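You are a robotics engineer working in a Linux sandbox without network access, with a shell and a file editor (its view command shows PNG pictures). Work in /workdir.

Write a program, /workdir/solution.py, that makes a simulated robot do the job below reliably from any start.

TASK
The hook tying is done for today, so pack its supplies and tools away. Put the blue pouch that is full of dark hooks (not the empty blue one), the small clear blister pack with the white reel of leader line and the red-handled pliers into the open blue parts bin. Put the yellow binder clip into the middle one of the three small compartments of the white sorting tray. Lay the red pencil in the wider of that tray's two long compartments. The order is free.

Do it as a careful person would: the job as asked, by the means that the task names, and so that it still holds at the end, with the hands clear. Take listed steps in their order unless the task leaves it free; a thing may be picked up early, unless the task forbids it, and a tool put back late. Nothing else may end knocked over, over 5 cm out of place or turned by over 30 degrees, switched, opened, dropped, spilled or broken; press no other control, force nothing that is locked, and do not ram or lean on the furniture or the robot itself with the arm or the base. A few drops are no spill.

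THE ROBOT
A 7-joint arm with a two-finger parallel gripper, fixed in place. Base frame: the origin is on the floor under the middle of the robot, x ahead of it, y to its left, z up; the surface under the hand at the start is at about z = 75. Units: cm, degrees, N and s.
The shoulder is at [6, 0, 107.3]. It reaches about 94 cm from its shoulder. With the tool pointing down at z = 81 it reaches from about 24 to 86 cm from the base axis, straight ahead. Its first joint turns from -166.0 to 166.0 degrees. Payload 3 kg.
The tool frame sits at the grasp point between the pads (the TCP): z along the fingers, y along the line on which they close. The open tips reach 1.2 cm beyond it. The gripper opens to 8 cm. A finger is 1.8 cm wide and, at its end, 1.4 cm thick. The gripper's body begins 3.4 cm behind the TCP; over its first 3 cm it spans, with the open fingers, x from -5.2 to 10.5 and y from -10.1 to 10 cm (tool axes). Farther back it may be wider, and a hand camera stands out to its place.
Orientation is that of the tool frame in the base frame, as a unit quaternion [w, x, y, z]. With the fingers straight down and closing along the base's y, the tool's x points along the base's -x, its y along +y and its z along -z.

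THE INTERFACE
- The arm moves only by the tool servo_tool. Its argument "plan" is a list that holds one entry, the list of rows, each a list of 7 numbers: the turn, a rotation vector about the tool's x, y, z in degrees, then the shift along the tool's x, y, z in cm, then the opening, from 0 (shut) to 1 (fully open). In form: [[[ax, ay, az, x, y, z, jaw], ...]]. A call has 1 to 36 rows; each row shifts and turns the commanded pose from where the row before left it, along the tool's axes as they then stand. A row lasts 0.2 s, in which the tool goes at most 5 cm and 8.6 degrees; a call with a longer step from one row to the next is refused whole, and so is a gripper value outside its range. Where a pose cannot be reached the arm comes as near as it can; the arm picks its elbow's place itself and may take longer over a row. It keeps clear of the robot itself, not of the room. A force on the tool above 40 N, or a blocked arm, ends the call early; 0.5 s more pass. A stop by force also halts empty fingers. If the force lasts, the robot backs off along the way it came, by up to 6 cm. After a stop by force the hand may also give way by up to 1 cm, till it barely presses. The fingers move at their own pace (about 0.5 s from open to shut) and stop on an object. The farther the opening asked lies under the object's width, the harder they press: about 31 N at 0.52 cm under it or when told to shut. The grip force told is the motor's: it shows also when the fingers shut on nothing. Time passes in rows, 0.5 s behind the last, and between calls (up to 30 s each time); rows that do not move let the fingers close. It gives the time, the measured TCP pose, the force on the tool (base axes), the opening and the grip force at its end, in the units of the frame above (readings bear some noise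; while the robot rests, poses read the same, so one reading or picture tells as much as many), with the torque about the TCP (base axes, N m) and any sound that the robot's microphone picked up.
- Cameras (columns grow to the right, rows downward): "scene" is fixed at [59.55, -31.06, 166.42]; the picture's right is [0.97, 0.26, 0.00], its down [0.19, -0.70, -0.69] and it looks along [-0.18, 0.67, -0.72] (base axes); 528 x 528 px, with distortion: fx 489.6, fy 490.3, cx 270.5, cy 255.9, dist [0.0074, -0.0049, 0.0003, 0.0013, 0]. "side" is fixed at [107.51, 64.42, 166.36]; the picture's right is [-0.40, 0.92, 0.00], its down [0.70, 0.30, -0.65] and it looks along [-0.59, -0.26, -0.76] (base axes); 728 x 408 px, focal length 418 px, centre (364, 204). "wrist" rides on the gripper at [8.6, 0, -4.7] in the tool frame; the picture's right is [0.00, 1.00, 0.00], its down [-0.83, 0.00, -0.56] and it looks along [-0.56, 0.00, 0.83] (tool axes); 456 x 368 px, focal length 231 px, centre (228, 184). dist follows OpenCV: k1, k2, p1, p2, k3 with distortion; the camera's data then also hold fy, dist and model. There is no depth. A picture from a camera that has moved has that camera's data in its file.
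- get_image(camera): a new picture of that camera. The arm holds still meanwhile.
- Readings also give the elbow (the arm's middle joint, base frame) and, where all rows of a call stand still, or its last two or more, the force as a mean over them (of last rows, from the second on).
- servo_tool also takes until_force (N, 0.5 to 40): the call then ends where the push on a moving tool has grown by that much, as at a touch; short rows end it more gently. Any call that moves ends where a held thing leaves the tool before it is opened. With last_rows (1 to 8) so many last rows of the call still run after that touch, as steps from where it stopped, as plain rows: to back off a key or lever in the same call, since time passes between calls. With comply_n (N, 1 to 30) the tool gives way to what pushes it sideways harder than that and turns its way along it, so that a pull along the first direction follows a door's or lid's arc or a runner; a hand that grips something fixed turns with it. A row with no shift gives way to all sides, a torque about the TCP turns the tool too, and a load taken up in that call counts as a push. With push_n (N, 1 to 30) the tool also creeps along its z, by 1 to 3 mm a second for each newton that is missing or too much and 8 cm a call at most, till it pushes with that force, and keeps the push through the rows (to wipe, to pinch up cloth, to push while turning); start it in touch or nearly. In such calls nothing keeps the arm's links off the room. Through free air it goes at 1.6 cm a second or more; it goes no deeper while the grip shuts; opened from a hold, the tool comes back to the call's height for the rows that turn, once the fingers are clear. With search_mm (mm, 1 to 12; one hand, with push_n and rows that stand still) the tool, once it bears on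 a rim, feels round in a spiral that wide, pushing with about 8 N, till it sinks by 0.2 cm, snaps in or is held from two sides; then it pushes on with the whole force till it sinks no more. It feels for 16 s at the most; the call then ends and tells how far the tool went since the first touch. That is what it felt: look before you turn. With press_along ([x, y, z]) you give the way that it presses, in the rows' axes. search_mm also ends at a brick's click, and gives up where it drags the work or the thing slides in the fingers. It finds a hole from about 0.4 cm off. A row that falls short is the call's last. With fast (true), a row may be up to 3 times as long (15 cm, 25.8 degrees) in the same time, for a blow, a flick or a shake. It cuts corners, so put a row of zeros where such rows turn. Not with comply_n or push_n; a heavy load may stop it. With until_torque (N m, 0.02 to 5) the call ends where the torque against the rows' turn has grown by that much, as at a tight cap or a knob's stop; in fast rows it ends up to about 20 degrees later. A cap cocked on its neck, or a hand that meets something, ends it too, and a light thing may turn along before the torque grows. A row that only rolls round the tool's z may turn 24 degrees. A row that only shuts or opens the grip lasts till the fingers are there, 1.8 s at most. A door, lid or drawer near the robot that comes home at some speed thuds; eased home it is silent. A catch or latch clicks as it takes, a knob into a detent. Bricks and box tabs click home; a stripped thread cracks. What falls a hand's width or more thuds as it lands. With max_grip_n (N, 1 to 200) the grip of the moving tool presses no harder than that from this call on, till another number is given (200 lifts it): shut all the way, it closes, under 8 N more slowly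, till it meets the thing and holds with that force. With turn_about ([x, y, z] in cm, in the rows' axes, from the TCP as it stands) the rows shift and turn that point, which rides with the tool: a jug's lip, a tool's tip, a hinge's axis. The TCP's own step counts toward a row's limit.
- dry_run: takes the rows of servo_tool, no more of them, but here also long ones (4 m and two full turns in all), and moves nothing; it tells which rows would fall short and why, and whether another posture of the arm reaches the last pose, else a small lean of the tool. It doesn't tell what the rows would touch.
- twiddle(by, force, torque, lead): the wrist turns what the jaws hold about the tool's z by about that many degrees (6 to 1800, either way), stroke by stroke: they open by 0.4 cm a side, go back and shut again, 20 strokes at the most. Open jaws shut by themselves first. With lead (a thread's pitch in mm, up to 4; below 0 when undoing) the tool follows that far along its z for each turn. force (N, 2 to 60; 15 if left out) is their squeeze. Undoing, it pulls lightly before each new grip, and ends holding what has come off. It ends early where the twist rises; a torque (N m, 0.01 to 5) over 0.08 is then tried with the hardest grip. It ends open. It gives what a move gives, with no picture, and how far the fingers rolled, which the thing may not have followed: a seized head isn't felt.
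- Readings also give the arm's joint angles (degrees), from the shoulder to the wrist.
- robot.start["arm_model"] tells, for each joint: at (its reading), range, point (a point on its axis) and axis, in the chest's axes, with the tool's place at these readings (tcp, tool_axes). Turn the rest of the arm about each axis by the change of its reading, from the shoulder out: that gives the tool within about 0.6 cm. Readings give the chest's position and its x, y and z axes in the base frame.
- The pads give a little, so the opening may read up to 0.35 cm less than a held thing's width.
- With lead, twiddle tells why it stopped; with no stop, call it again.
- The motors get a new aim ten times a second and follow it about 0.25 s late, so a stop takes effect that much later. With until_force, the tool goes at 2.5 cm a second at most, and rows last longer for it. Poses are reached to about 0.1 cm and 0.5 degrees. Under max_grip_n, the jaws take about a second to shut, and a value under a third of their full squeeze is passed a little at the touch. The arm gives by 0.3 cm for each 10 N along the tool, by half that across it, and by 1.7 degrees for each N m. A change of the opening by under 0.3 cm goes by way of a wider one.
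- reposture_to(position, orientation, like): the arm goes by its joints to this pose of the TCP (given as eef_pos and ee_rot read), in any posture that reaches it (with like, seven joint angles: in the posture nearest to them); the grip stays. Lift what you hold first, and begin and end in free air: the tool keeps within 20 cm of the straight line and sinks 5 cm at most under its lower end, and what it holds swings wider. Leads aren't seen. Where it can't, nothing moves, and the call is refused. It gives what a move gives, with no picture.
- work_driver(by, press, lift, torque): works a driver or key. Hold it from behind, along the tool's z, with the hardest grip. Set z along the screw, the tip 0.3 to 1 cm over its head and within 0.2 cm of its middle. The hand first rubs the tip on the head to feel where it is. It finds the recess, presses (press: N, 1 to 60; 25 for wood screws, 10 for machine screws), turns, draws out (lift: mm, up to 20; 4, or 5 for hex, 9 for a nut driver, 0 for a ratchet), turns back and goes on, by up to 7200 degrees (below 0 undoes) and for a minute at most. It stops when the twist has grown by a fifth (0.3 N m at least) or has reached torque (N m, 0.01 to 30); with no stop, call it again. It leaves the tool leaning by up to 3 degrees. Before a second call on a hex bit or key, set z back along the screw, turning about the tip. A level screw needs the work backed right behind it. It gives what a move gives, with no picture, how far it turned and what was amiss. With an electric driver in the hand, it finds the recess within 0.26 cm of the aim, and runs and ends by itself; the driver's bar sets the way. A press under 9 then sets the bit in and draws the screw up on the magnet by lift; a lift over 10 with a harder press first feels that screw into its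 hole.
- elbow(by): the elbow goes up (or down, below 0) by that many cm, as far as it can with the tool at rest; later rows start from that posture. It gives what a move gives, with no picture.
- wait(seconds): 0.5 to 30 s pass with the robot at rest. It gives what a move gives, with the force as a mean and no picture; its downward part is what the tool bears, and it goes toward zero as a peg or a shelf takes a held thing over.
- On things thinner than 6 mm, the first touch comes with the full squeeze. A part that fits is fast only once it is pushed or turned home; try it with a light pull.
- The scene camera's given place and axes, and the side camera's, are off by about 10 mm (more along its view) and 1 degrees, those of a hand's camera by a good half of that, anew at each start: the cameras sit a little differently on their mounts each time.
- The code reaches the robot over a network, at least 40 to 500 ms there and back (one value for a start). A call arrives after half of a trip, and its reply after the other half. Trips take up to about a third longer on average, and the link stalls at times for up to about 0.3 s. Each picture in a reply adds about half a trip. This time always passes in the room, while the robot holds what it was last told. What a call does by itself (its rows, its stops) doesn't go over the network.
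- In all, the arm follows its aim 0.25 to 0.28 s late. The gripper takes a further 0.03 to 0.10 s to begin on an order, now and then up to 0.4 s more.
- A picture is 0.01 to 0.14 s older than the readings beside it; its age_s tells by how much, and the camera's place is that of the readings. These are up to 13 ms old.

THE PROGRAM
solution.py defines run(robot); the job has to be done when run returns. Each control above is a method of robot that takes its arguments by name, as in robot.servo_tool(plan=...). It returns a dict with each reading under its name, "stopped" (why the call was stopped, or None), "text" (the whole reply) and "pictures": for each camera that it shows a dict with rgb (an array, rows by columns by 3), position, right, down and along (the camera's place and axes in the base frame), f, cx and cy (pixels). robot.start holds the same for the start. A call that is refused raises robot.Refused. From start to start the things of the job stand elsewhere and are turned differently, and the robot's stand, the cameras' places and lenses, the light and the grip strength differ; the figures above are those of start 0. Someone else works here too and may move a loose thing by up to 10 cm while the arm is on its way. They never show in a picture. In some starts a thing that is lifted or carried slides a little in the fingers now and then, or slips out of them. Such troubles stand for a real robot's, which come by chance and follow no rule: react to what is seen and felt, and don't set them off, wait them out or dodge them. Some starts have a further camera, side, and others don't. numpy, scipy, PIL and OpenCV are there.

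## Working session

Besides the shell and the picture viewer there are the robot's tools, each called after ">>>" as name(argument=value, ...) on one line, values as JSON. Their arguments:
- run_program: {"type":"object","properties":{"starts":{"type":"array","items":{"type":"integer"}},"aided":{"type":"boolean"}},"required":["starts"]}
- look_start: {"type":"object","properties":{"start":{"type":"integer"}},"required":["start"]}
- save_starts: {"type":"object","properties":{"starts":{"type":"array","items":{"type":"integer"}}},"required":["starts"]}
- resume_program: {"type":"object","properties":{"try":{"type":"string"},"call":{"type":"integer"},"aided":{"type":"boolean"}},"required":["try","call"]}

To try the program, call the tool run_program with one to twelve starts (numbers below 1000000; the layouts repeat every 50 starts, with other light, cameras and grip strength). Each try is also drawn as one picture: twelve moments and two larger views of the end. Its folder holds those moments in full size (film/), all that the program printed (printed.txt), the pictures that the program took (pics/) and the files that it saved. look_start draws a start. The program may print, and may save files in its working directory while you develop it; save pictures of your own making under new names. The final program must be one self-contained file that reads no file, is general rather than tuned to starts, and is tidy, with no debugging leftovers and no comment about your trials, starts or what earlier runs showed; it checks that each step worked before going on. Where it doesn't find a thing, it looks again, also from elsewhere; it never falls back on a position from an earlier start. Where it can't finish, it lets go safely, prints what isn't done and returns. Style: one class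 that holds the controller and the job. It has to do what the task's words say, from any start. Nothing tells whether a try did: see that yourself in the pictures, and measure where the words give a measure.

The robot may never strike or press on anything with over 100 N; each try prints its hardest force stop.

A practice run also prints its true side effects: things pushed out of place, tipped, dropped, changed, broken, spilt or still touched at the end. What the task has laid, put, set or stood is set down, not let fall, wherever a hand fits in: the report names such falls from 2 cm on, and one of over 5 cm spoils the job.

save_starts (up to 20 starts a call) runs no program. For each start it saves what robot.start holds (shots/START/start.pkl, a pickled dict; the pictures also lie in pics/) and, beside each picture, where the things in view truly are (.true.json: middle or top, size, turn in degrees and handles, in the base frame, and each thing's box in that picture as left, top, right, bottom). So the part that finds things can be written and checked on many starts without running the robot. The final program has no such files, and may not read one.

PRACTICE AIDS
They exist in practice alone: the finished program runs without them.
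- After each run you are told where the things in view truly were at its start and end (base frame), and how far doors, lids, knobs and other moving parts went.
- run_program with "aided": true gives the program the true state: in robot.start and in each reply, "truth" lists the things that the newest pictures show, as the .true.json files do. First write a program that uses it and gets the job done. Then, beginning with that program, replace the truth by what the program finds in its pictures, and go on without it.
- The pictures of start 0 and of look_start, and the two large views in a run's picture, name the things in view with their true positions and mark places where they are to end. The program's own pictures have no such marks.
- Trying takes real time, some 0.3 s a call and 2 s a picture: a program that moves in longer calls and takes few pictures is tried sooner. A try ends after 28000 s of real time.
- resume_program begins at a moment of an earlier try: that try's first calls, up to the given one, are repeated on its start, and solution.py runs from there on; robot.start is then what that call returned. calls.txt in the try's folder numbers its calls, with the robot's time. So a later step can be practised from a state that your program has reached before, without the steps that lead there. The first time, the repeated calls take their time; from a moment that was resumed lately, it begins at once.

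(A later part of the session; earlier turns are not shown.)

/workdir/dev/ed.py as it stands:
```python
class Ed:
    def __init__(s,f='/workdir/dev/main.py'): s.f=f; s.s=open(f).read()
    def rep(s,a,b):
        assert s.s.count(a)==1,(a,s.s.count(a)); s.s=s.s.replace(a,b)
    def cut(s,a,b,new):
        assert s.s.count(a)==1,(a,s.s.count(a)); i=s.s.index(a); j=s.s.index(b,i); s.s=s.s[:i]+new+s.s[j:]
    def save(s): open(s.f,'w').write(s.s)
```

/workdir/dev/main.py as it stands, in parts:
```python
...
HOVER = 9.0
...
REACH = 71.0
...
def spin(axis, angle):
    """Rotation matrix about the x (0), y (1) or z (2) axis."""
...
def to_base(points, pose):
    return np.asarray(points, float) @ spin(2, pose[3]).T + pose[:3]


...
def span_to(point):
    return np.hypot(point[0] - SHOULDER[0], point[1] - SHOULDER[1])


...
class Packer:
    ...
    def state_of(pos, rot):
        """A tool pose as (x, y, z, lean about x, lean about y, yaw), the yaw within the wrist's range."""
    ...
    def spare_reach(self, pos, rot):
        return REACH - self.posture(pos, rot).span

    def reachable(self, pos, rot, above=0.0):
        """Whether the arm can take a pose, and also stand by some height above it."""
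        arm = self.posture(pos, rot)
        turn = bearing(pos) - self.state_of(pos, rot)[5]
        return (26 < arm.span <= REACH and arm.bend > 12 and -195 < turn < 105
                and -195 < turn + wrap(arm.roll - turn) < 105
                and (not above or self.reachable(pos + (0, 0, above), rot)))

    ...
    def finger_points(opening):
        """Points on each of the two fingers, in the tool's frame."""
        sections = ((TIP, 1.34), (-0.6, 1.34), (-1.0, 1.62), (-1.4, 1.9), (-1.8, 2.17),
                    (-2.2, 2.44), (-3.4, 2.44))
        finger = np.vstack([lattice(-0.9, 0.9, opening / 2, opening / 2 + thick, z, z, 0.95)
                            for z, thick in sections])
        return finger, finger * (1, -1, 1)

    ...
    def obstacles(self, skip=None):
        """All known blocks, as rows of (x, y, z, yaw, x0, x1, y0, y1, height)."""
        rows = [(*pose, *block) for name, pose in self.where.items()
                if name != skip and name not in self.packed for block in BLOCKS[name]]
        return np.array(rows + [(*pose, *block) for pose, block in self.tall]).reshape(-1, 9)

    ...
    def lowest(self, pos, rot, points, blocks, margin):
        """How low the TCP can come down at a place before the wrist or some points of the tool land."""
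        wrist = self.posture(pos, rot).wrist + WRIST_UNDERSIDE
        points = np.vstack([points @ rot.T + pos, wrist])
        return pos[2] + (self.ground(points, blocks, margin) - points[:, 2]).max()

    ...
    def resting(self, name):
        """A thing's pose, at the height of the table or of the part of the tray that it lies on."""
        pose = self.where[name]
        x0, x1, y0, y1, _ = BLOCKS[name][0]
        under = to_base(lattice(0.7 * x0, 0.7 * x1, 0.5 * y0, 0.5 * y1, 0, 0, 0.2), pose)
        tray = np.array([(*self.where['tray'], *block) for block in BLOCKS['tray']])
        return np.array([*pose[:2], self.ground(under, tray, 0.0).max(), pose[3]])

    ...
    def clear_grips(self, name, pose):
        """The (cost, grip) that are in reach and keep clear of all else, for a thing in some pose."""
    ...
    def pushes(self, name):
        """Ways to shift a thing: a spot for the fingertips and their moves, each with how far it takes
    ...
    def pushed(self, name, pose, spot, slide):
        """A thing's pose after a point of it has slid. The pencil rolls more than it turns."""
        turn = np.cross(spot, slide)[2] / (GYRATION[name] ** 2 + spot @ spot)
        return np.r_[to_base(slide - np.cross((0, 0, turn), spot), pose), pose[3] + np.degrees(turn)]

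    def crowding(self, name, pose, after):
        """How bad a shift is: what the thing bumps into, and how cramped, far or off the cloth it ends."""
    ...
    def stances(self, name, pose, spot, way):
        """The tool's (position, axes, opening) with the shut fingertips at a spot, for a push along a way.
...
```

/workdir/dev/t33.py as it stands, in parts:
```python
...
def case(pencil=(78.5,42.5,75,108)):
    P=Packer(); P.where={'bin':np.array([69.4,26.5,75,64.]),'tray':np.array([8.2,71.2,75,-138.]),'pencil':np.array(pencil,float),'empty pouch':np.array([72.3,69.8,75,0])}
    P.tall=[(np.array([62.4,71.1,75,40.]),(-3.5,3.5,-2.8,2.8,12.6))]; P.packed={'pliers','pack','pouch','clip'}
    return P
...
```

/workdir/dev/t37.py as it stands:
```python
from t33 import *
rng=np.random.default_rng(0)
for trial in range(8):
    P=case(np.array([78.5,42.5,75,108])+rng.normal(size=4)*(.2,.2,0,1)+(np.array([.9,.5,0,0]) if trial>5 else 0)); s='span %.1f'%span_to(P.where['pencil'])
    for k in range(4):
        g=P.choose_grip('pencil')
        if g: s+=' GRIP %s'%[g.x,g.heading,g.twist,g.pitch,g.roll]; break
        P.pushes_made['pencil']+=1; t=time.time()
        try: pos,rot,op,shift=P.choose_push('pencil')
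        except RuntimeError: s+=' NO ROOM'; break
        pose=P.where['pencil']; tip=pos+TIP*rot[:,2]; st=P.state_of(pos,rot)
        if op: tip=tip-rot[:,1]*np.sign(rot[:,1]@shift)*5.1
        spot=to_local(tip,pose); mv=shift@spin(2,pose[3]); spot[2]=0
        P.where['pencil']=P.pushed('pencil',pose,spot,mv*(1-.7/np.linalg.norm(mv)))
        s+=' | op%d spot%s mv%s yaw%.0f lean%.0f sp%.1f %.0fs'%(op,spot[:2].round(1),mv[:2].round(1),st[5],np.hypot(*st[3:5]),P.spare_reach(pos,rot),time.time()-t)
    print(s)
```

```bash
cd /workdir/dev; export OMP_NUM_THREADS=1 OPENBLAS_NUM_THREADS=1; cat > t38.py <<'EOF'
from t33 import *
P=case(); p0=P.where['pencil'].copy()
def best(pose):
    out=[]
    for n in (0,2):
        P.pushes_made['pencil']=n; g=sorted(P.clear_grips('pencil',pose),key=first)
        out.append('%d:%s'%(len(g),'' if not g else '%.0f<%d,%d,%d,%d,%d>'%(g[0][0],g[0][1].x,g[0][1].heading,g[0][1].twist,g[0][1].pitch,g[0][1].roll)))
    return ' '.join(out)
for d in (1,2,3,4,5,6):
    roll=np.r_[to_base((0,d,0),p0),108]; a=np.degrees(d/9); rot=np.r_[to_base((0,4*d/9,0),p0),108+a]
    print(d,'roll',best(roll),'| turn',best(rot),'| model',best(P.pushed('pencil',p0,np.array([5,-2.1,0]),np.array([0,d,0.]))))
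for d in (2,4,-2): print('axial',d,best(np.r_[to_base((d,0,0),p0),108]))
EOF
python t38.py
```

```text
1 roll 0: 1:59<4,0,45,28,6> | turn 0: 2:56<6,0,45,28,6> | model 0: 1:62<4,0,45,28,6>
2 roll 0: 6:39<4,0,45,35,0> | turn 0: 10:30<6,0,45,28,0> | model 0: 5:42<4,0,45,35,0>
3 roll 0: 14:36<6,0,45,35,0> | turn 0: 27:22<6,0,30,28,0> | model 0: 12:31<6,0,45,28,0>
4 roll 2:15<6,0,0,-10,6> 22:15<6,0,0,-10,6> | turn 15:15<6,0,15,20,0> 31:15<6,0,15,20,0> | model 2:18<6,0,0,-10,6> 21:18<6,0,0,-10,6>
5 roll 4:13<6,0,0,0,6> 30:13<6,0,0,0,6> | turn 10:14<6,0,0,20,0> 22:14<6,0,0,20,0> | model 6:16<6,0,0,0,6> 24:16<6,0,0,0,6>
6 roll 7:6<6,0,0,-10,0> 22:6<6,0,0,-10,0> | turn 0: 2:42<6,0,-30,10,6> | model 3:17<6,0,0,10,6> 13:17<6,0,0,10,6>
axial 2 0: 1:68<0,0,45,28,6>
axial 4 0: 0:
axial -2 0: 1:62<4,0,45,28,6>
```

```bash
cd /workdir/dev; export OMP_NUM_THREADS=1 OPENBLAS_NUM_THREADS=1; cat > e37.py <<'EOF'
from ed import Ed
e=Ed()
e.rep("REACH = 71.0\n","REACH = 71.0\nFAR = 82.0\n")
e.rep("def reachable(self, pos, rot, above=0.0):","def reachable(self, pos, rot, above=0.0, stretch=0.0):")
e.rep("26 < arm.span <= REACH and","26 < arm.span <= REACH + stretch and")
e.rep("""            return (self.reachable(pos, rot, HOVER)
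                    and self.lowest(pos, rot, points[opening]""","""            return (self.reachable(pos, rot, HOVER, stretch=0.6 if opening else 0.0)
                    and self.lowest(pos, rot, points[opening]""")
e.rep("""        return 10 * bumps + 30 * light.mean(), near + max(0.0, span_to(after) - 75)""",
"""        far = max(0.0, span_to(after) - 75) + 6 * max(0.0, span_to(after) - FAR)
        return 10 * bumps + 30 * light.mean(), near + far""")
e.rep("""                best.append((cost + 3 * harm + np.mean(sorted(ease + [40.0] * 4)[:4]), *stance, shift))
""","""                if ease or span_to(after) < max(span_to(pose), FAR):
                    best.append((cost + 3 * harm + np.mean(sorted(ease + [40.0] * 4)[:4]), *stance, shift))
""")
e.save()
EOF
python e37.py; python t37.py
```

```text
span 84.0 | op8 spot[10.3 -0. ] mv[-1.5  0. ] yaw160 lean20 sp-0.1 4s | op8 spot[ 5.  -2.1] mv[0.  1.5] yaw70 lean25 sp1.0 7s GRIP [4, 0, 45, 28, 6]
span 84.0 | op8 spot[10.3  0. ] mv[-1.5  0. ] yaw0 lean15 sp-0.5 4s | op8 spot[ 5.  -2.1] mv[0.  1.5] yaw70 lean25 sp1.1 8s GRIP [6, 0, 45, 28, 6]
span 83.8 | op8 spot[10.3  0. ] mv[-1.5  0. ] yaw0 lean15 sp-0.5 4s | op8 spot[10.3  0. ] mv[-1.5  0. ] yaw0 lean15 sp-0.2 6s GRIP [4, 0, 45, 28, 6]
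span 83.6 | op8 spot[10.3  0. ] mv[-1.5  0. ] yaw0 lean15 sp-0.5 4s | op8 spot[10.3  0. ] mv[-1.5  0. ] yaw0 lean15 sp-0.2 6s GRIP [4, 0, 45, 28, 6]
span 83.9 | op8 spot[10.3  0. ] mv[-1.5  0. ] yaw0 lean15 sp-0.4 4s | op8 spot[10.3  0. ] mv[-1.5  0. ] yaw0 lean15 sp-0.2 6s GRIP [4, 0, 45, 28, 6]
span 84.2 | op8 spot[ 5.  -2.1] mv[0.  1.5] yaw80 lean25 sp0.5 5s | op8 spot[ 5.  -2.1] mv[0.  1.5] yaw70 lean15 sp-0.5 10s GRIP [6, 0, 45, 28, 6]
span 85.2 | op8 spot[ 5.  -2.1] mv[0.  1.5] yaw80 lean25 sp-0.6 4s | op8 spot[ 5.  -2.1] mv[0.  1.5] yaw80 lean25 sp0.2 8s | op8 spot[10.3 -0. ] mv[-1.5  0. ] yaw0 lean15 sp-0.4 9s GRIP [4, 0, 45, 28, 6]
span 85.0 | op8 spot[ 5.  -2.1] mv[0.  1.5] yaw80 lean25 sp-0.3 4s | op8 spot[ 5.  -2.1] mv[0.  1.5] yaw80 lean25 sp0.4 10s GRIP [4, 0, 45, 28, 6]
```

```bash
cd /workdir/dev; export OMP_NUM_THREADS=1 OPENBLAS_NUM_THREADS=1; cat > t39.py <<'EOF'
from t33 import *
P=case(); name='pencil'; P.pushes_made[name]=1
pose,blocks=P.resting(name),P.obstacles(name)
points={o:np.vstack([P.body,*P.finger_points(o)]) for o in (0.,8.)}
def clear(pos,rot,o): return P.reachable(pos,rot,HOVER,.6 if o else 0) and P.lowest(pos,rot,points[o],blocks,.4)<pos[2]+.32
for spot,moves in P.pushes(name):
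    way=spin(2,pose[3])@moves[0][0]/np.linalg.norm(moves[0][0])
    st=[s for s in P.stances(name,pose,spot,way) if clear(*s)]
    if not st or spot[1]>0: continue
    for move,slide in moves:
        after=P.pushed(name,pose,spot,slide); sh=spin(2,pose[3])@move
        ok=[(int(P.state_of(*s[:2])[5]),int(np.hypot(*P.state_of(*s[:2])[3:5])+.5),round(float(P.spare_reach(*s[:2])),1)) for s in st if clear(s[0]+sh,*s[1:])]
        ease=sorted(c for c,_ in P.clear_grips(name,after))
        print(spot[:2],move[:2],np.round(P.crowding(name,pose,after),1),'ease',np.round(ease[:4]),ok[:7])
EOF
python t39.py
```

```text
[ 2.  -2.1] [0.  1.5] [ 0.  24.2] ease [] []
[ 2.  -2.1] [0. 3.] [ 0.  19.7] ease [] []
[ 2.  -2.1] [0. 5.] [ 0.  25.4] ease [18. 25. 26.] []
[ 5.  -2.1] [0.  1.5] [ 0.  25.1] ease [] []
[ 5.  -2.1] [0. 3.] [ 0.  20.4] ease [] []
[ 5.  -2.1] [0. 5.] [ 0.  25.7] ease [18. 24. 25.] []
[10.3  0. ] [-1.5  0. ] [ 0.  28.4] ease [] [(160, 20, -0.1), (170, 20, 0.3), (180, 20, 0.3), (190, 20, 0.1), (199, 20, -0.3), (-20, 25, 0.5), (-10, 25, 1.0)]
[10.3  0. ] [-3.  0.] [ 0.  30.9] ease [] [(190, 20, 0.1)]
[10.3  0. ] [-5.  0.] [ 0.  36.8] ease [] []
```

```bash
cd /workdir && md5sum solution.py dev/main.py dev/main_v9.py && wc -l solution.py dev/main.py && diff dev/main_v9.py dev/main.py
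```

```text
0c9a4cc48911e69cfc4945d8d38ca5d1  solution.py
fed9e94edbcb99db8b409cee93b0d814  dev/main.py
0c9a4cc48911e69cfc4945d8d38ca5d1  dev/main_v9.py
  1248 solution.py
  1260 dev/main.py
  2508 total
27a28
> FAR = 82.0
217c218
<     def reachable(self, pos, rot, above=0.0):
---
>     def reachable(self, pos, rot, above=0.0, stretch=0.0):
221c222
<         return (26 < arm.span <= REACH and arm.bend > 12 and -195 < turn < 105
---
>         return (26 < arm.span <= REACH + stretch and arm.bend > 12 and -195 < turn < 105
945c946,959
<         return 10 * bumps + 30 * light.mean(), near + max(0.0, span_to(after) - 75)
---
>         far = max(0.0, span_to(after) - 75) + 6 * max(0.0, span_to(after) - FAR)
>         return 10 * bumps + 30 * light.mean(), near + far
> 
>     def stances(self, name, pose, spot, way):
>         """The tool's (position, axes, opening) with the shut fingertips at a spot, for a push along a way.
>         One finger of the open hand reaches farther, so that may also rake the pencil in."""
>         rakes = name == 'pencil' and way @ (SHOULDER - pose[:3]) > 0
>         for opening, pitch, yaw in itertools.product((0.0, FULL_GAP), (0, -15, 20, -25, 30, 40), range(0, 360, 10)):
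>             rot = self.hand(yaw, pitch)
>             pos = to_base(spot + (0, 0, 0.9 * abs(rot[2, 0])), pose) - TIP * rot[:, 2]
>             if not opening:
>                 yield pos, rot, opening
>             elif rakes and abs(rot[:, 1] @ way) > 0.7:
>                 yield pos + rot[:, 1] * np.sign(rot[:, 1] @ way) * (opening / 2 + 1.1), rot, opening
948c962
<         """The tool's pose with the shut fingertips at a thing, and the shift that best opens a grip."""
---
>         """The stance at a thing, and the shift from there, that best open a grip."""
950,951c964
<         points = np.vstack([self.body, *self.finger_points(0.0)])
<         hands = [self.hand(yaw, pitch) for pitch in (0, -15, 20, -25, 40) for yaw in range(0, 360, 20)]
---
>         points = {opening: np.vstack([self.body, *self.finger_points(opening)]) for opening in (0.0, FULL_GAP)}
953,955c966,968
<         def clear(pos, rot):
<             return (self.reachable(pos, rot, HOVER)
<                     and self.lowest(pos, rot, points, blocks, 0.4) < pos[2] + 0.4 * height_of(name))
---
>         def clear(pos, rot, opening):
>             return (self.reachable(pos, rot, HOVER, stretch=0.6 if opening else 0.0)
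>                     and self.lowest(pos, rot, points[opening], blocks, 0.4) < pos[2] + 0.4 * height_of(name))
959,962c972,974
<             starts = [(to_base(spot + (0, 0, 0.9 * abs(rot[2, 0])), pose) - TIP * rot[:, 2], rot)
<                       for rot in hands]
<             starts = [start for start in starts if clear(*start)]
<             for move, slide in moves if starts else ():
---
>             way = spin(2, pose[3]) @ moves[0][0] / np.linalg.norm(moves[0][0])
>             stances = [stance for stance in self.stances(name, pose, spot, way) if clear(*stance)]
>             for move, slide in moves if stances else ():
965c977
<                 options.append((harm + cramp, harm, after, spin(2, pose[3]) @ move, starts))
---
>                 options.append((harm + cramp, harm, after, spin(2, pose[3]) @ move, stances))
967,969c979,981
<         for cost, harm, after, shift, starts in sorted(options, key=first):
<             start = next((start for start in starts if clear(start[0] + shift, start[1])), None)
<             if start is not None and len(best) < 20:
---
>         for cost, harm, after, shift, stances in sorted(options, key=first):
>             stance = next((stance for stance in stances if clear(stance[0] + shift, *stance[1:])), None)
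>             if stance is not None and len(best) < 20:
971c983,984
<                 best.append((cost + 3 * harm + np.mean(sorted(ease + [40.0] * 4)[:4]), *start, shift))
---
>                 if ease or span_to(after) < max(span_to(pose), FAR):
>                     best.append((cost + 3 * harm + np.mean(sorted(ease + [40.0] * 4)[:4]), *stance, shift))
1093,1094c1106
<         pos, rot, shift = self.choose_push(name)
<         self.jaw = 0.0
---
>         pos, rot, self.jaw, shift = self.choose_push(name)
```

```bash
cd /workdir && sed -n 1,420p dev/main.py
```

```text
"""Packs the hook-tying things away: pliers, line pack and hook pouch into the blue bin,
the binder clip and the pencil into their compartments of the sorting tray.

Lengths are in cm and angles in degrees, in the robot's base frame. The pose of a thing is
(x, y, z of what it rests on, yaw). Things are found by matching simple shape models to
the pictures; grips and places are chosen by trying the hand's shape against what stands around.
"""
import functools
import itertools
from types import SimpleNamespace

import cv2
import numpy as np
from scipy import fft
from scipy.optimize import least_squares, minimize
from scipy.spatial.transform import Rotation

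TABLE = 75.0
SHOULDER = np.array([6.0, 0.0, 107.3])
DOWN = np.diag([-1.0, 1.0, -1.0])
CAMERA_AT = np.array([8.6, 0.0, -4.7])
CAMERA_TILT = 34.0
FULL_GAP = 8.0
TIP = 1.23
HOVER = 9.0
ATTEMPTS = 8
REACH = 71.0
FAR = 82.0
WRIST_UNDERSIDE = np.array([(x, y, -6.0) for x in np.linspace(-5, 5, 8) for y in np.linspace(-5, 5, 8)])
RED, YELLOW, BLUE, FILM, LIGHT, PALE, SOLID, GREY, THIN, HOOKS, CRINKLED, UNSEEN = range(12)

# What the hand must keep clear of, as blocks (x0, x1, y0, y1, height) in each thing's own frame.
BLOCKS = {
    'bin': [(-7.5, -6.8, -11.8, 11.8, 12.5), (6.8, 7.5, -11.8, 11.8, 12.5),
            (-7.5, 7.5, 10.0, 11.8, 12.5), (-7.5, 7.5, -11.8, -11.0, 6.9),
            (-7.5, 7.5, -11.8, 11.8, 0.4)],
    'tray': [(-13.0, 13.0, -8.5, -7.4, 3.5), (-13.0, 13.0, 7.4, 8.5, 3.5),
             (-13.0, -11.8, -8.5, 8.5, 3.5), (11.8, 13.0, -8.5, 8.5, 3.5),
             (-13.0, 13.0, -0.25, 0.2, 3.2), (-13.0, 13.0, 3.95, 4.4, 3.2),
             (-4.1, -3.65, -8.5, 0.0, 3.2), (3.65, 4.1, -8.5, 0.0, 3.2),
             (-13.0, 13.0, -8.5, 8.5, 0.4)],
    'pliers': [(-8.6, 1.6, -2.7, 2.7, 1.6), (1.6, 8.6, -1.3, 1.3, 1.4)],
    'pack': [(-3.1, 3.1, -4.4, 4.4, 1.9)],
    'pouch': [(-6.0, 6.0, -6.0, 6.0, 2.2)],
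    'empty pouch': [(-6.0, 6.0, -6.0, 6.0, 0.2)],
    'clip': [(-1.1, 3.4, -1.25, 1.25, 2.0)],
    'pencil': [(-8.6, 8.6, -0.4, 0.4, 0.8)],
}

# Where each thing goes: the container, and the compartment as (x0, x1, y0, y1) in its frame.
RIMS = {'bin': (7.5, 11.8), 'tray': (13.0, 8.5)}
BIN_INSIDE = (-6.8, 6.8, -11.0, 11.0)
GOALS = {
    'pliers': ('bin', BIN_INSIDE),
    'pack': ('bin', BIN_INSIDE),
    'pouch': ('bin', BIN_INSIDE),
    'clip': ('tray', (-3.65, 3.65, -7.4, -0.25)),
    'pencil': ('tray', (-11.8, 11.8, 0.2, 3.95)),
}

# For each thing: the finger gaps that mean it is held, and how far to open to let it go.
HOLDS = {'pliers': ((3.8, 6.4), 1.2), 'pack': ((5.0, 6.6), 1.0), 'pouch': ((0.12, 5.0), FULL_GAP),
         'clip': ((1.0, 3.3), 0.6), 'pencil': ((0.4, 1.2), 1.2)}
# How far over the table the fingertips shut.
CLEARANCE = {'pliers': 0.25, 'pack': 0.2, 'pouch': 0.0, 'clip': 0.2, 'pencil': 0.06}
# Forces (N): what counts as a touch, how the fingertips press on a thing, and two grips.
TOUCH, PRESS, GENTLE, FIRM = 3.0, 4.0, 5.0, 200.0
# Where the shut fingertips go to shift each thing: on top of it, or beside it on either side.
TOP_SPOTS = {'pliers': [(4.0, 0)],
             'pack': list(itertools.product((-2, 0, 2), (-2, 0, 2))),
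             'pouch': list(itertools.product((-3, 0, 3), (-3, 0, 3)))}
SIDE_SPOTS = {'pliers': [(-5.5, 4.4), (-2.5, 4.3), (0.5, 4.0), (3.8, 3.0), (6.5, 2.7)],
              'clip': [(-0.6, 2.9), (0.6, 2.9), (2.6, 2.5), (-2.8, 0.0), (-2.8, 1.2)],
              'pencil': [(-5, 2.1), (-2, 2.1), (0, 2.1), (2, 2.1), (5, 2.1), (-10.3, 0), (10.3, 0)]}
# Each thing's radius of gyration under a push.
GYRATION = {'pliers': 5.2, 'pack': 3.4, 'pouch': 5.2, 'clip': 1.9, 'pencil': 14.0}
# The match above which a close view surely shows the thing, and what else could pass for it.
SURE = {'bin': 0.7, 'tray': 0.8, 'pliers': 0.62, 'pack': 0.68, 'pouch': 0.55, 'clip': 0.55, 'pencil': 0.5}
LOOKALIKES = {'pencil': ('pliers', 'bin'), 'pouch': ('empty pouch',), 'empty pouch': ('pouch', 'bin')}
# How things may lie: the pliers with each handle swung out about the pivot, the pack turned over.
VARIANTS = {'pliers': (0, 4, 8, 12, 16, 20), 'pack': (0, 180)}
PIVOT = 4.6
HANDLE_LINE = ((-8.6, -5.0, -1.5, 1.6), (2.05, 2.02, 1.75, 1.3))
HANDLE_RADIUS = 0.77
# What shows a thing in the bin: a colour class, in a patch of at least this width and area.
SIGNS = {'pliers': (RED, 0.6, 6), 'pack': (PALE, 3.0, 7), 'pouch': (CRINKLED, 1.4, 16)}


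def spin(axis, angle):
    """Rotation matrix about the x (0), y (1) or z (2) axis."""
    c, s = np.cos(np.radians(angle)), np.sin(np.radians(angle))
    i, j = (axis + 1) % 3, (axis + 2) % 3
    m = np.eye(3)
    m[i, i], m[i, j], m[j, i], m[j, j] = c, -s, s, c
    return m


def to_base(points, pose):
    return np.asarray(points, float) @ spin(2, pose[3]).T + pose[:3]


def to_local(points, pose):
    return (np.asarray(points, float) - pose[:3]) @ spin(2, pose[3])


def lattice(x0, x1, y0, y1, z0, z1, step):
    """Points that fill a box, its faces included."""
    axes = [np.linspace(a, b, int(np.ceil(abs(b - a) / step)) + 1)
            for a, b in ((x0, x1), (y0, y1), (z0, z1))]
    return np.stack(np.meshgrid(*axes), -1).reshape(-1, 3)


def ramp(value, low, high):
    return np.clip((value - low) / (high - low), 0.0, 1.0)


def bearing(point):
    return np.degrees(np.arctan2(point[1] - SHOULDER[1], point[0] - SHOULDER[0]))


def span_to(point):
    return np.hypot(point[0] - SHOULDER[0], point[1] - SHOULDER[1])


def polar(radius, angle, z):
    return np.array([*(SHOULDER + spin(2, angle)[:, 0] * radius)[:2], z])


def height_of(name):
    return BLOCKS[name][0][4]


def first(items):
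    return items[0]


def wrap(angle):
    return (angle + 180.0) % 360.0 - 180.0


class Packer:
    """The arm's controller and the job. A step that doesn't work raises RuntimeError."""

    def __init__(self, robot):
        self.robot = robot
        self.read(robot.start)
        self.aim = (self.pos, self.rot)
        self.jaw = FULL_GAP
        self.load = np.empty((0, 3))
        self.covered = None
        self.mount = np.zeros(6)
        self.variant = dict.fromkeys(BLOCKS, 0)
        self.crumpled = False
        self.surveyed = False
        self.body = self.body_points()
        self.where = {}
        self.tall = []
        self.overview = []
        self.close_view = None
        self.taken_from = None
        self.tried = {name: [] for name in GOALS}
        self.pushes_made = dict.fromkeys(GOALS, 0)
        self.packed = set()
        self.troubles = (RuntimeError, robot.Refused)

    # ------------------------------------------------------------------ the arm

    def read(self, reply):
        w, x, y, z = reply['ee_rot']
        self.pos = np.array(reply['eef_pos'], float)
        self.rot = Rotation.from_quat([x, y, z, w]).as_matrix()
        self.gap = reply['finger_gap']
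        self.joints = reply['joint angles']

    @staticmethod
    def hand(yaw, pitch=0.0, roll=0.0):
        """Tool axes with the fingers down; the camera is on the side away from yaw, and pitch raises it."""
        return spin(2, yaw) @ DOWN @ spin(1, pitch) @ spin(0, roll)

    @staticmethod
    def state_of(pos, rot):
        """A tool pose as (x, y, z, lean about x, lean about y, yaw), the yaw within the wrist's range."""
        axis = np.cross((0, 0, -1.0), rot[:, 2])
        lean = axis * np.arccos(np.clip(-rot[2, 2], -1, 1)) / max(np.linalg.norm(axis), 1e-9)
        level = Rotation.from_rotvec(-lean).as_matrix() @ rot @ DOWN
        middle = bearing(pos) + 45
        yaw = middle + wrap(np.degrees(np.arctan2(level[1, 0], level[0, 0])) - middle)
        return np.array([*pos, *np.degrees(lean[:2]), yaw])

    def pose_of(self, state):
        lean = Rotation.from_rotvec((*state[3:5], 0), degrees=True).as_matrix()
        return state[:3], lean @ self.hand(state[5])

    @staticmethod
    def posture(pos, rot):
        """How the arm stands, elbow up, for a tool pose: the wrist's centre, its distance from the
        shoulder, the upper arm's lean and the angles of the last two joints."""
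        down = rot[:, 2]
        flange = pos - 20.7 * down
        forearm = flange - SHOULDER
        for _ in range(3):
            back = (forearm @ down) * down - forearm
            back /= max(np.linalg.norm(back), 1e-6)
            wrist = flange + 8.8 * back
            out = wrist - SHOULDER
            span, level = np.linalg.norm(out), np.hypot(out[0], out[1])
            slope = np.arctan2(out[2], level)
            upper = slope + np.arccos(np.clip((span ** 2 - 477.8) / (65.32 * span), -1, 1))
            lower = slope - np.arccos(np.clip((span ** 2 + 477.8) / (78.6 * span), -1, 1)) - 0.21
            forearm = np.array([*(out[:2] * np.cos(lower) / level), np.sin(lower)])
        bend = np.degrees(np.arccos(np.clip(forearm @ down, -1, 1))) * np.sign(back @ (SHOULDER - flange))
        return SimpleNamespace(wrist=wrist, span=span, lean=75.4 - np.degrees(upper), bend=bend,
                               roll=-np.degrees(np.arctan2(back @ rot[:, 1], back @ rot[:, 0])))

    def spare_reach(self, pos, rot):
        return REACH - self.posture(pos, rot).span

    def reachable(self, pos, rot, above=0.0, stretch=0.0):
        """Whether the arm can take a pose, and also stand by some height above it."""
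        arm = self.posture(pos, rot)
        turn = bearing(pos) - self.state_of(pos, rot)[5]
        return (26 < arm.span <= REACH + stretch and arm.bend > 12 and -195 < turn < 105
                and -195 < turn + wrap(arm.roll - turn) < 105
                and (not above or self.reachable(pos + (0, 0, above), rot)))

    def follow(self, states, speed=22.0, **options):
        """Moves through some states, easing in and out. With until_force, tells if it met something."""
        states = np.vstack([self.state_of(*self.aim), *states])
        steps = np.diff(states, axis=0)
        effort = np.maximum(np.linalg.norm(steps[:, :3], axis=1) / (0.2 * speed),
                            np.linalg.norm(steps[:, 3:], axis=1) / 7.0) + 1e-6
        count = int(np.ceil(effort.sum())) + 2
        pace = np.minimum(3, np.minimum(np.arange(count) + 1, count - np.arange(count)))
        marks = np.cumsum(pace) / pace.sum() * effort.sum()
        path = np.array([np.interp(marks, np.r_[0, np.cumsum(effort)], column) for column in states.T]).T
        for row in range(0, count, 36):
            poses = [self.aim] + [self.pose_of(state) for state in path[row:row + 36]]
            rows = [[*Rotation.from_matrix(r0.T @ r1).as_rotvec(degrees=True).tolist(),
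                     *(r0.T @ (p1 - p0)).tolist(), float(self.jaw / FULL_GAP)]
                    for (p0, r0), (p1, r1) in zip(poses, poses[1:])]
            reply = self.robot.servo_tool(plan=[rows], **options)
            self.read(reply)
            self.aim = poses[-1]
            touched = 'as much as was asked' in (reply['stopped'] or '')
            if touched:
                self.aim = (np.array([*self.aim[0][:2], self.pos[2]]), self.aim[1])
            turn_error = Rotation.from_matrix(self.rot.T @ self.aim[1]).magnitude()
            error = max(np.linalg.norm(self.pos - self.aim[0]), 20 * turn_error)
            if error > 0.45:
                self.aim = (self.pos, self.rot)
            if touched:
                return True
            if reply['stopped'] or error > 1.5:
                raise RuntimeError(reply['stopped'] or 'the arm fell short')
        return False

    def move(self, pos, rot=None, **options):
        return self.follow([self.state_of(pos, self.aim[1] if rot is None else rot)], **options)

    def rise(self, height, speed=8.0, **options):
        return self.move(self.aim[0] + (0, 0, height), speed=speed, **options)

    def set_jaw(self, opening, rows=3, **options):
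        """Opens or shuts the fingers; if they catch on the table, it lifts them a little and goes on."""
        self.jaw = min(opening, FULL_GAP)
        plan = [[[0, 0, 0, 0, 0, 0, float(self.jaw / FULL_GAP)]] * rows]
        for _ in range(3):
            reply = self.robot.servo_tool(plan=plan, **options)
            self.read(reply)
            if not reply['stopped']:
                break
            self.aim = (self.pos, self.rot)
            self.rise(0.08)

    def press(self):
        """Lets the fingertips bear lightly on what lies under them."""
        pos, rot = self.aim
        self.set_jaw(self.jaw, 6, push_n=PRESS, press_along=(-rot[2]).tolist())
        self.aim = (np.array([*pos[:2], self.pos[2] - 0.02 * PRESS]), rot)

    # ------------------------------------------------------------------ keeping clear

    @staticmethod
    def finger_points(opening):
        """Points on each of the two fingers, in the tool's frame."""
        sections = ((TIP, 1.34), (-0.6, 1.34), (-1.0, 1.62), (-1.4, 1.9), (-1.8, 2.17),
                    (-2.2, 2.44), (-3.4, 2.44))
        finger = np.vstack([lattice(-0.9, 0.9, opening / 2, opening / 2 + thick, z, z, 0.95)
                            for z, thick in sections])
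        return finger, finger * (1, -1, 1)

    @staticmethod
    def body_points():
        """Points on the underside of the gripper's body, camera and flange, in the tool's frame."""
        plates = [(-1.8, 1.8, -10.2, 10.2, -3.4), (-2.4, 2.4, -10.2, 10.2, -8.0),
                  (-5.3, -2.9, -1.7, 1.7, -4.3), (-5.3, -2.9, -1.7, 1.7, -8.0),
                  (7.4, 10.8, -1.5, 1.5, -5.0), (3.1, 10.8, -1.5, 1.5, -7.0),
                  (-4.3, 4.3, -8.8, 4.3, -10.6), (-4.5, 4.5, -4.5, 4.5, -17.0)]
        return np.vstack([lattice(x0, x1, y0, y1, z, z, 1.3) for x0, x1, y0, y1, z in plates])

    def obstacles(self, skip=None):
        """All known blocks, as rows of (x, y, z, yaw, x0, x1, y0, y1, height)."""
        rows = [(*pose, *block) for name, pose in self.where.items()
                if name != skip and name not in self.packed for block in BLOCKS[name]]
        return np.array(rows + [(*pose, *block) for pose, block in self.tall]).reshape(-1, 9)

    @staticmethod
    def ground(points, blocks, margin):
        """The height of what stands under some points, or within a margin beside them."""
        c, s = np.cos(np.radians(blocks[:, 3])), np.sin(np.radians(blocks[:, 3]))
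        dx, dy = points[:, :1] - blocks[:, 0], points[:, 1:2] - blocks[:, 1]
        x, y = c * dx + s * dy, c * dy - s * dx
        over = ((x > blocks[:, 4] - margin) & (x < blocks[:, 5] + margin)
                & (y > blocks[:, 6] - margin) & (y < blocks[:, 7] + margin))
        return np.where(over, blocks[:, 2] + blocks[:, 8], TABLE).max(1, initial=TABLE)

    def lowest(self, pos, rot, points, blocks, margin):
        """How low the TCP can come down at a place before the wrist or some points of the tool land."""
        wrist = self.posture(pos, rot).wrist + WRIST_UNDERSIDE
        points = np.vstack([points @ rot.T + pos, wrist])
        return pos[2] + (self.ground(points, blocks, margin) - points[:, 2]).max()

    @staticmethod
    def tipped(load):
        """Points of a load as it is held, and as it would hang if it tipped in the fingers."""
        return np.vstack([load @ spin(1, angle) for angle in (0, 30, -30, 60, -60)])

    def draw_in(self, path):
        """Shifts the states that are out of reach toward the shoulder."""
        for state in path:
            while self.spare_reach(*self.pose_of(state)) < 0:
                state[:2] -= spin(2, bearing(state))[:2, 0] * 0.25

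    def travel(self, pos, rot, skip=None):
        """Goes to a pose, rising on the way as far as the hand and its load need."""
        start, goal = self.state_of(*self.aim), self.state_of(pos, rot)
        count = int(max(np.linalg.norm((goal - start)[:2]) / 2, np.abs(goal - start)[3:].max() / 8)) + 2
        path = np.linspace(start, goal, count)
        points = np.vstack([self.body, *self.finger_points(max(self.jaw, self.gap)), self.tipped(self.load)])
        blocks = self.obstacles(skip)
        self.draw_in(path)
        for state in path:
            at, axes = self.pose_of(state)
            over_table = TABLE + 4.5 - (points @ axes[2]).min()
            state[2] = max(state[2], over_table, self.lowest(at, axes, points, blocks, 2.5) + 2.0)
        height = np.minimum(np.maximum.accumulate(path[:, 2]), np.maximum.accumulate(path[::-1, 2])[::-1])
        padded = np.pad(height, 1, 'edge')
        path[:, 2] = np.maximum(padded[:-2], np.maximum(height, padded[2:]))
        self.draw_in(path)
        self.follow([*path, goal], speed=15.0 if len(self.load) else 22.0)
        if abs(self.joints[2]) > 25:
            self.read(self.robot.elbow(by=20))

    def look_at(self, point, distance, tilt=CAMERA_TILT, yaw=None):
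        """Takes a picture of a point; with the full tilt the camera looks straight down."""
        now = self.state_of(*self.aim)[5] if yaw is None else yaw
        options = []
        for heading, pitch in itertools.product(now + np.arange(-180, 180, 10), {tilt, 22, 10, 0}):
            rot = self.hand(heading, pitch)
            pos = point[:3] - rot @ (spin(1, -CAMERA_TILT)[:, 2] * distance + CAMERA_AT)
            if self.reachable(pos, rot) and pos[2] > TABLE + 14:
                arm = self.posture(pos, rot)
                cramp = max(0, 15 - arm.lean) + max(0, 35 - arm.bend) / 2
                turn = abs(self.state_of(pos, rot)[5] - now)
                options.append((turn / 12 + abs(pitch - tilt) + cramp, pos, rot))
        if not options:
            nearer = polar(np.clip(span_to(point) - 4, 35, 90), bearing(point), point[2])
            return self.look_at(nearer, distance + 1, tilt, yaw)
        self.travel(*min(options, key=first)[1:])
        return self.snap()

    def other_side(self, point, angle):
        """The hand's yaw for a second look at a point: turned toward the middle of the wrist's range."""
        yaw = self.state_of(*self.aim)[5]
        return yaw + (angle if yaw < bearing(point) + 45 else -angle)

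    # ------------------------------------------------------------------ pictures

    def view_of(self, picture, on_wrist):
        """A picture as maps of colour classes, with its camera and the hand masked out."""
        rgb = picture['rgb'].astype(np.float32)
        top, low = rgb.max(2), rgb.min(2)
        neutral = (low > 90) & (top < 245) & (top < 1.4 * low)
        if neutral.sum() > 300:
            cast = np.median(rgb[neutral] / rgb[neutral].mean(1, keepdims=True), 0)
            rgb /= cast
        r, g, b = cv2.split(rgb)
        cloth, white = np.percentile(rgb.max(2), [12, 98])
        level = (rgb.max(2) - cloth) / max(white - cloth, 120.0)
        maps = np.zeros((*r.shape, UNSEEN + 1), np.float32)
        maps[..., RED] = ramp((r - np.maximum(g, b)) / (r + 25), 0.15, 0.35)
        maps[..., YELLOW] = ramp((np.minimum(r, g) - b - 0.7 * np.abs(r - g)) / (g + 25), 0.09, 0.26)
        blueness = (b - (r + g) / 2) / (b + 40)
        maps[..., BLUE] = ramp(blueness, 0.25, 0.42)
        maps[..., SOLID] = ramp(level, 0.13, 0.36)
        maps[..., LIGHT] = maps[..., SOLID] * (1 - maps[..., [RED, YELLOW, BLUE]].max(2))
        maps[..., PALE] = maps[..., LIGHT] * (1 - ramp(blueness, 0.17, 0.25))
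        maps[..., GREY] = (rgb.mean(2) - cloth) / max(white - cloth, 120.0)
        reddish = cv2.dilate(maps[..., RED], np.ones((7, 7), np.uint8))
        dark = 1 - np.max([ramp(level, 0.2, 0.45), maps[..., BLUE], reddish], 0)
        around = cv2.medianBlur(picture['rgb'][..., 1].copy(), 9)
        maps[..., THIN] = ramp(np.abs(picture['rgb'][..., 1] - around.astype(np.float32)), 5, 25)
        grain = cv2.blur(maps[..., THIN], (11, 11))
        maps[..., HOOKS] = ramp(grain, 0.15, 0.35) * ramp(cv2.blur(dark, (11, 11)), 0.1, 0.35)
        maps[..., CRINKLED] = np.maximum(maps[..., HOOKS], ramp(grain, 0.05, 0.15) * maps[..., BLUE])
        blank = np.eye(UNSEEN + 1)[UNSEEN]
        maps[[0, -1]] = maps[:, [0, -1]] = blank
        view = SimpleNamespace(
            maps=maps, on_wrist=on_wrist, eye=np.array(picture['position'], float),
            axes=np.array([picture[k] for k in ('right', 'down', 'along')], float),
            focal=np.array([picture['f'], picture.get('fy', picture['f'])]),
            centre=np.array([picture['cx'], picture['cy']]), dist=picture.get('dist'))
        maps[..., FILM] = maps[..., BLUE]
        if 'bin' in self.where:
            box = to_base(lattice(-7.5, 7.5, -11.8, 11.8, 0, 12.5, 1.5), self.where['bin'])
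            maps[..., FILM] *= 1 - self.silhouette(view, [box])
        if on_wrist:
            parts = [*self.finger_points(self.gap), self.load]
            hidden = self.silhouette(view, [part @ self.rot.T + self.pos for part in parts])
            hidden[-12:] = 1
```

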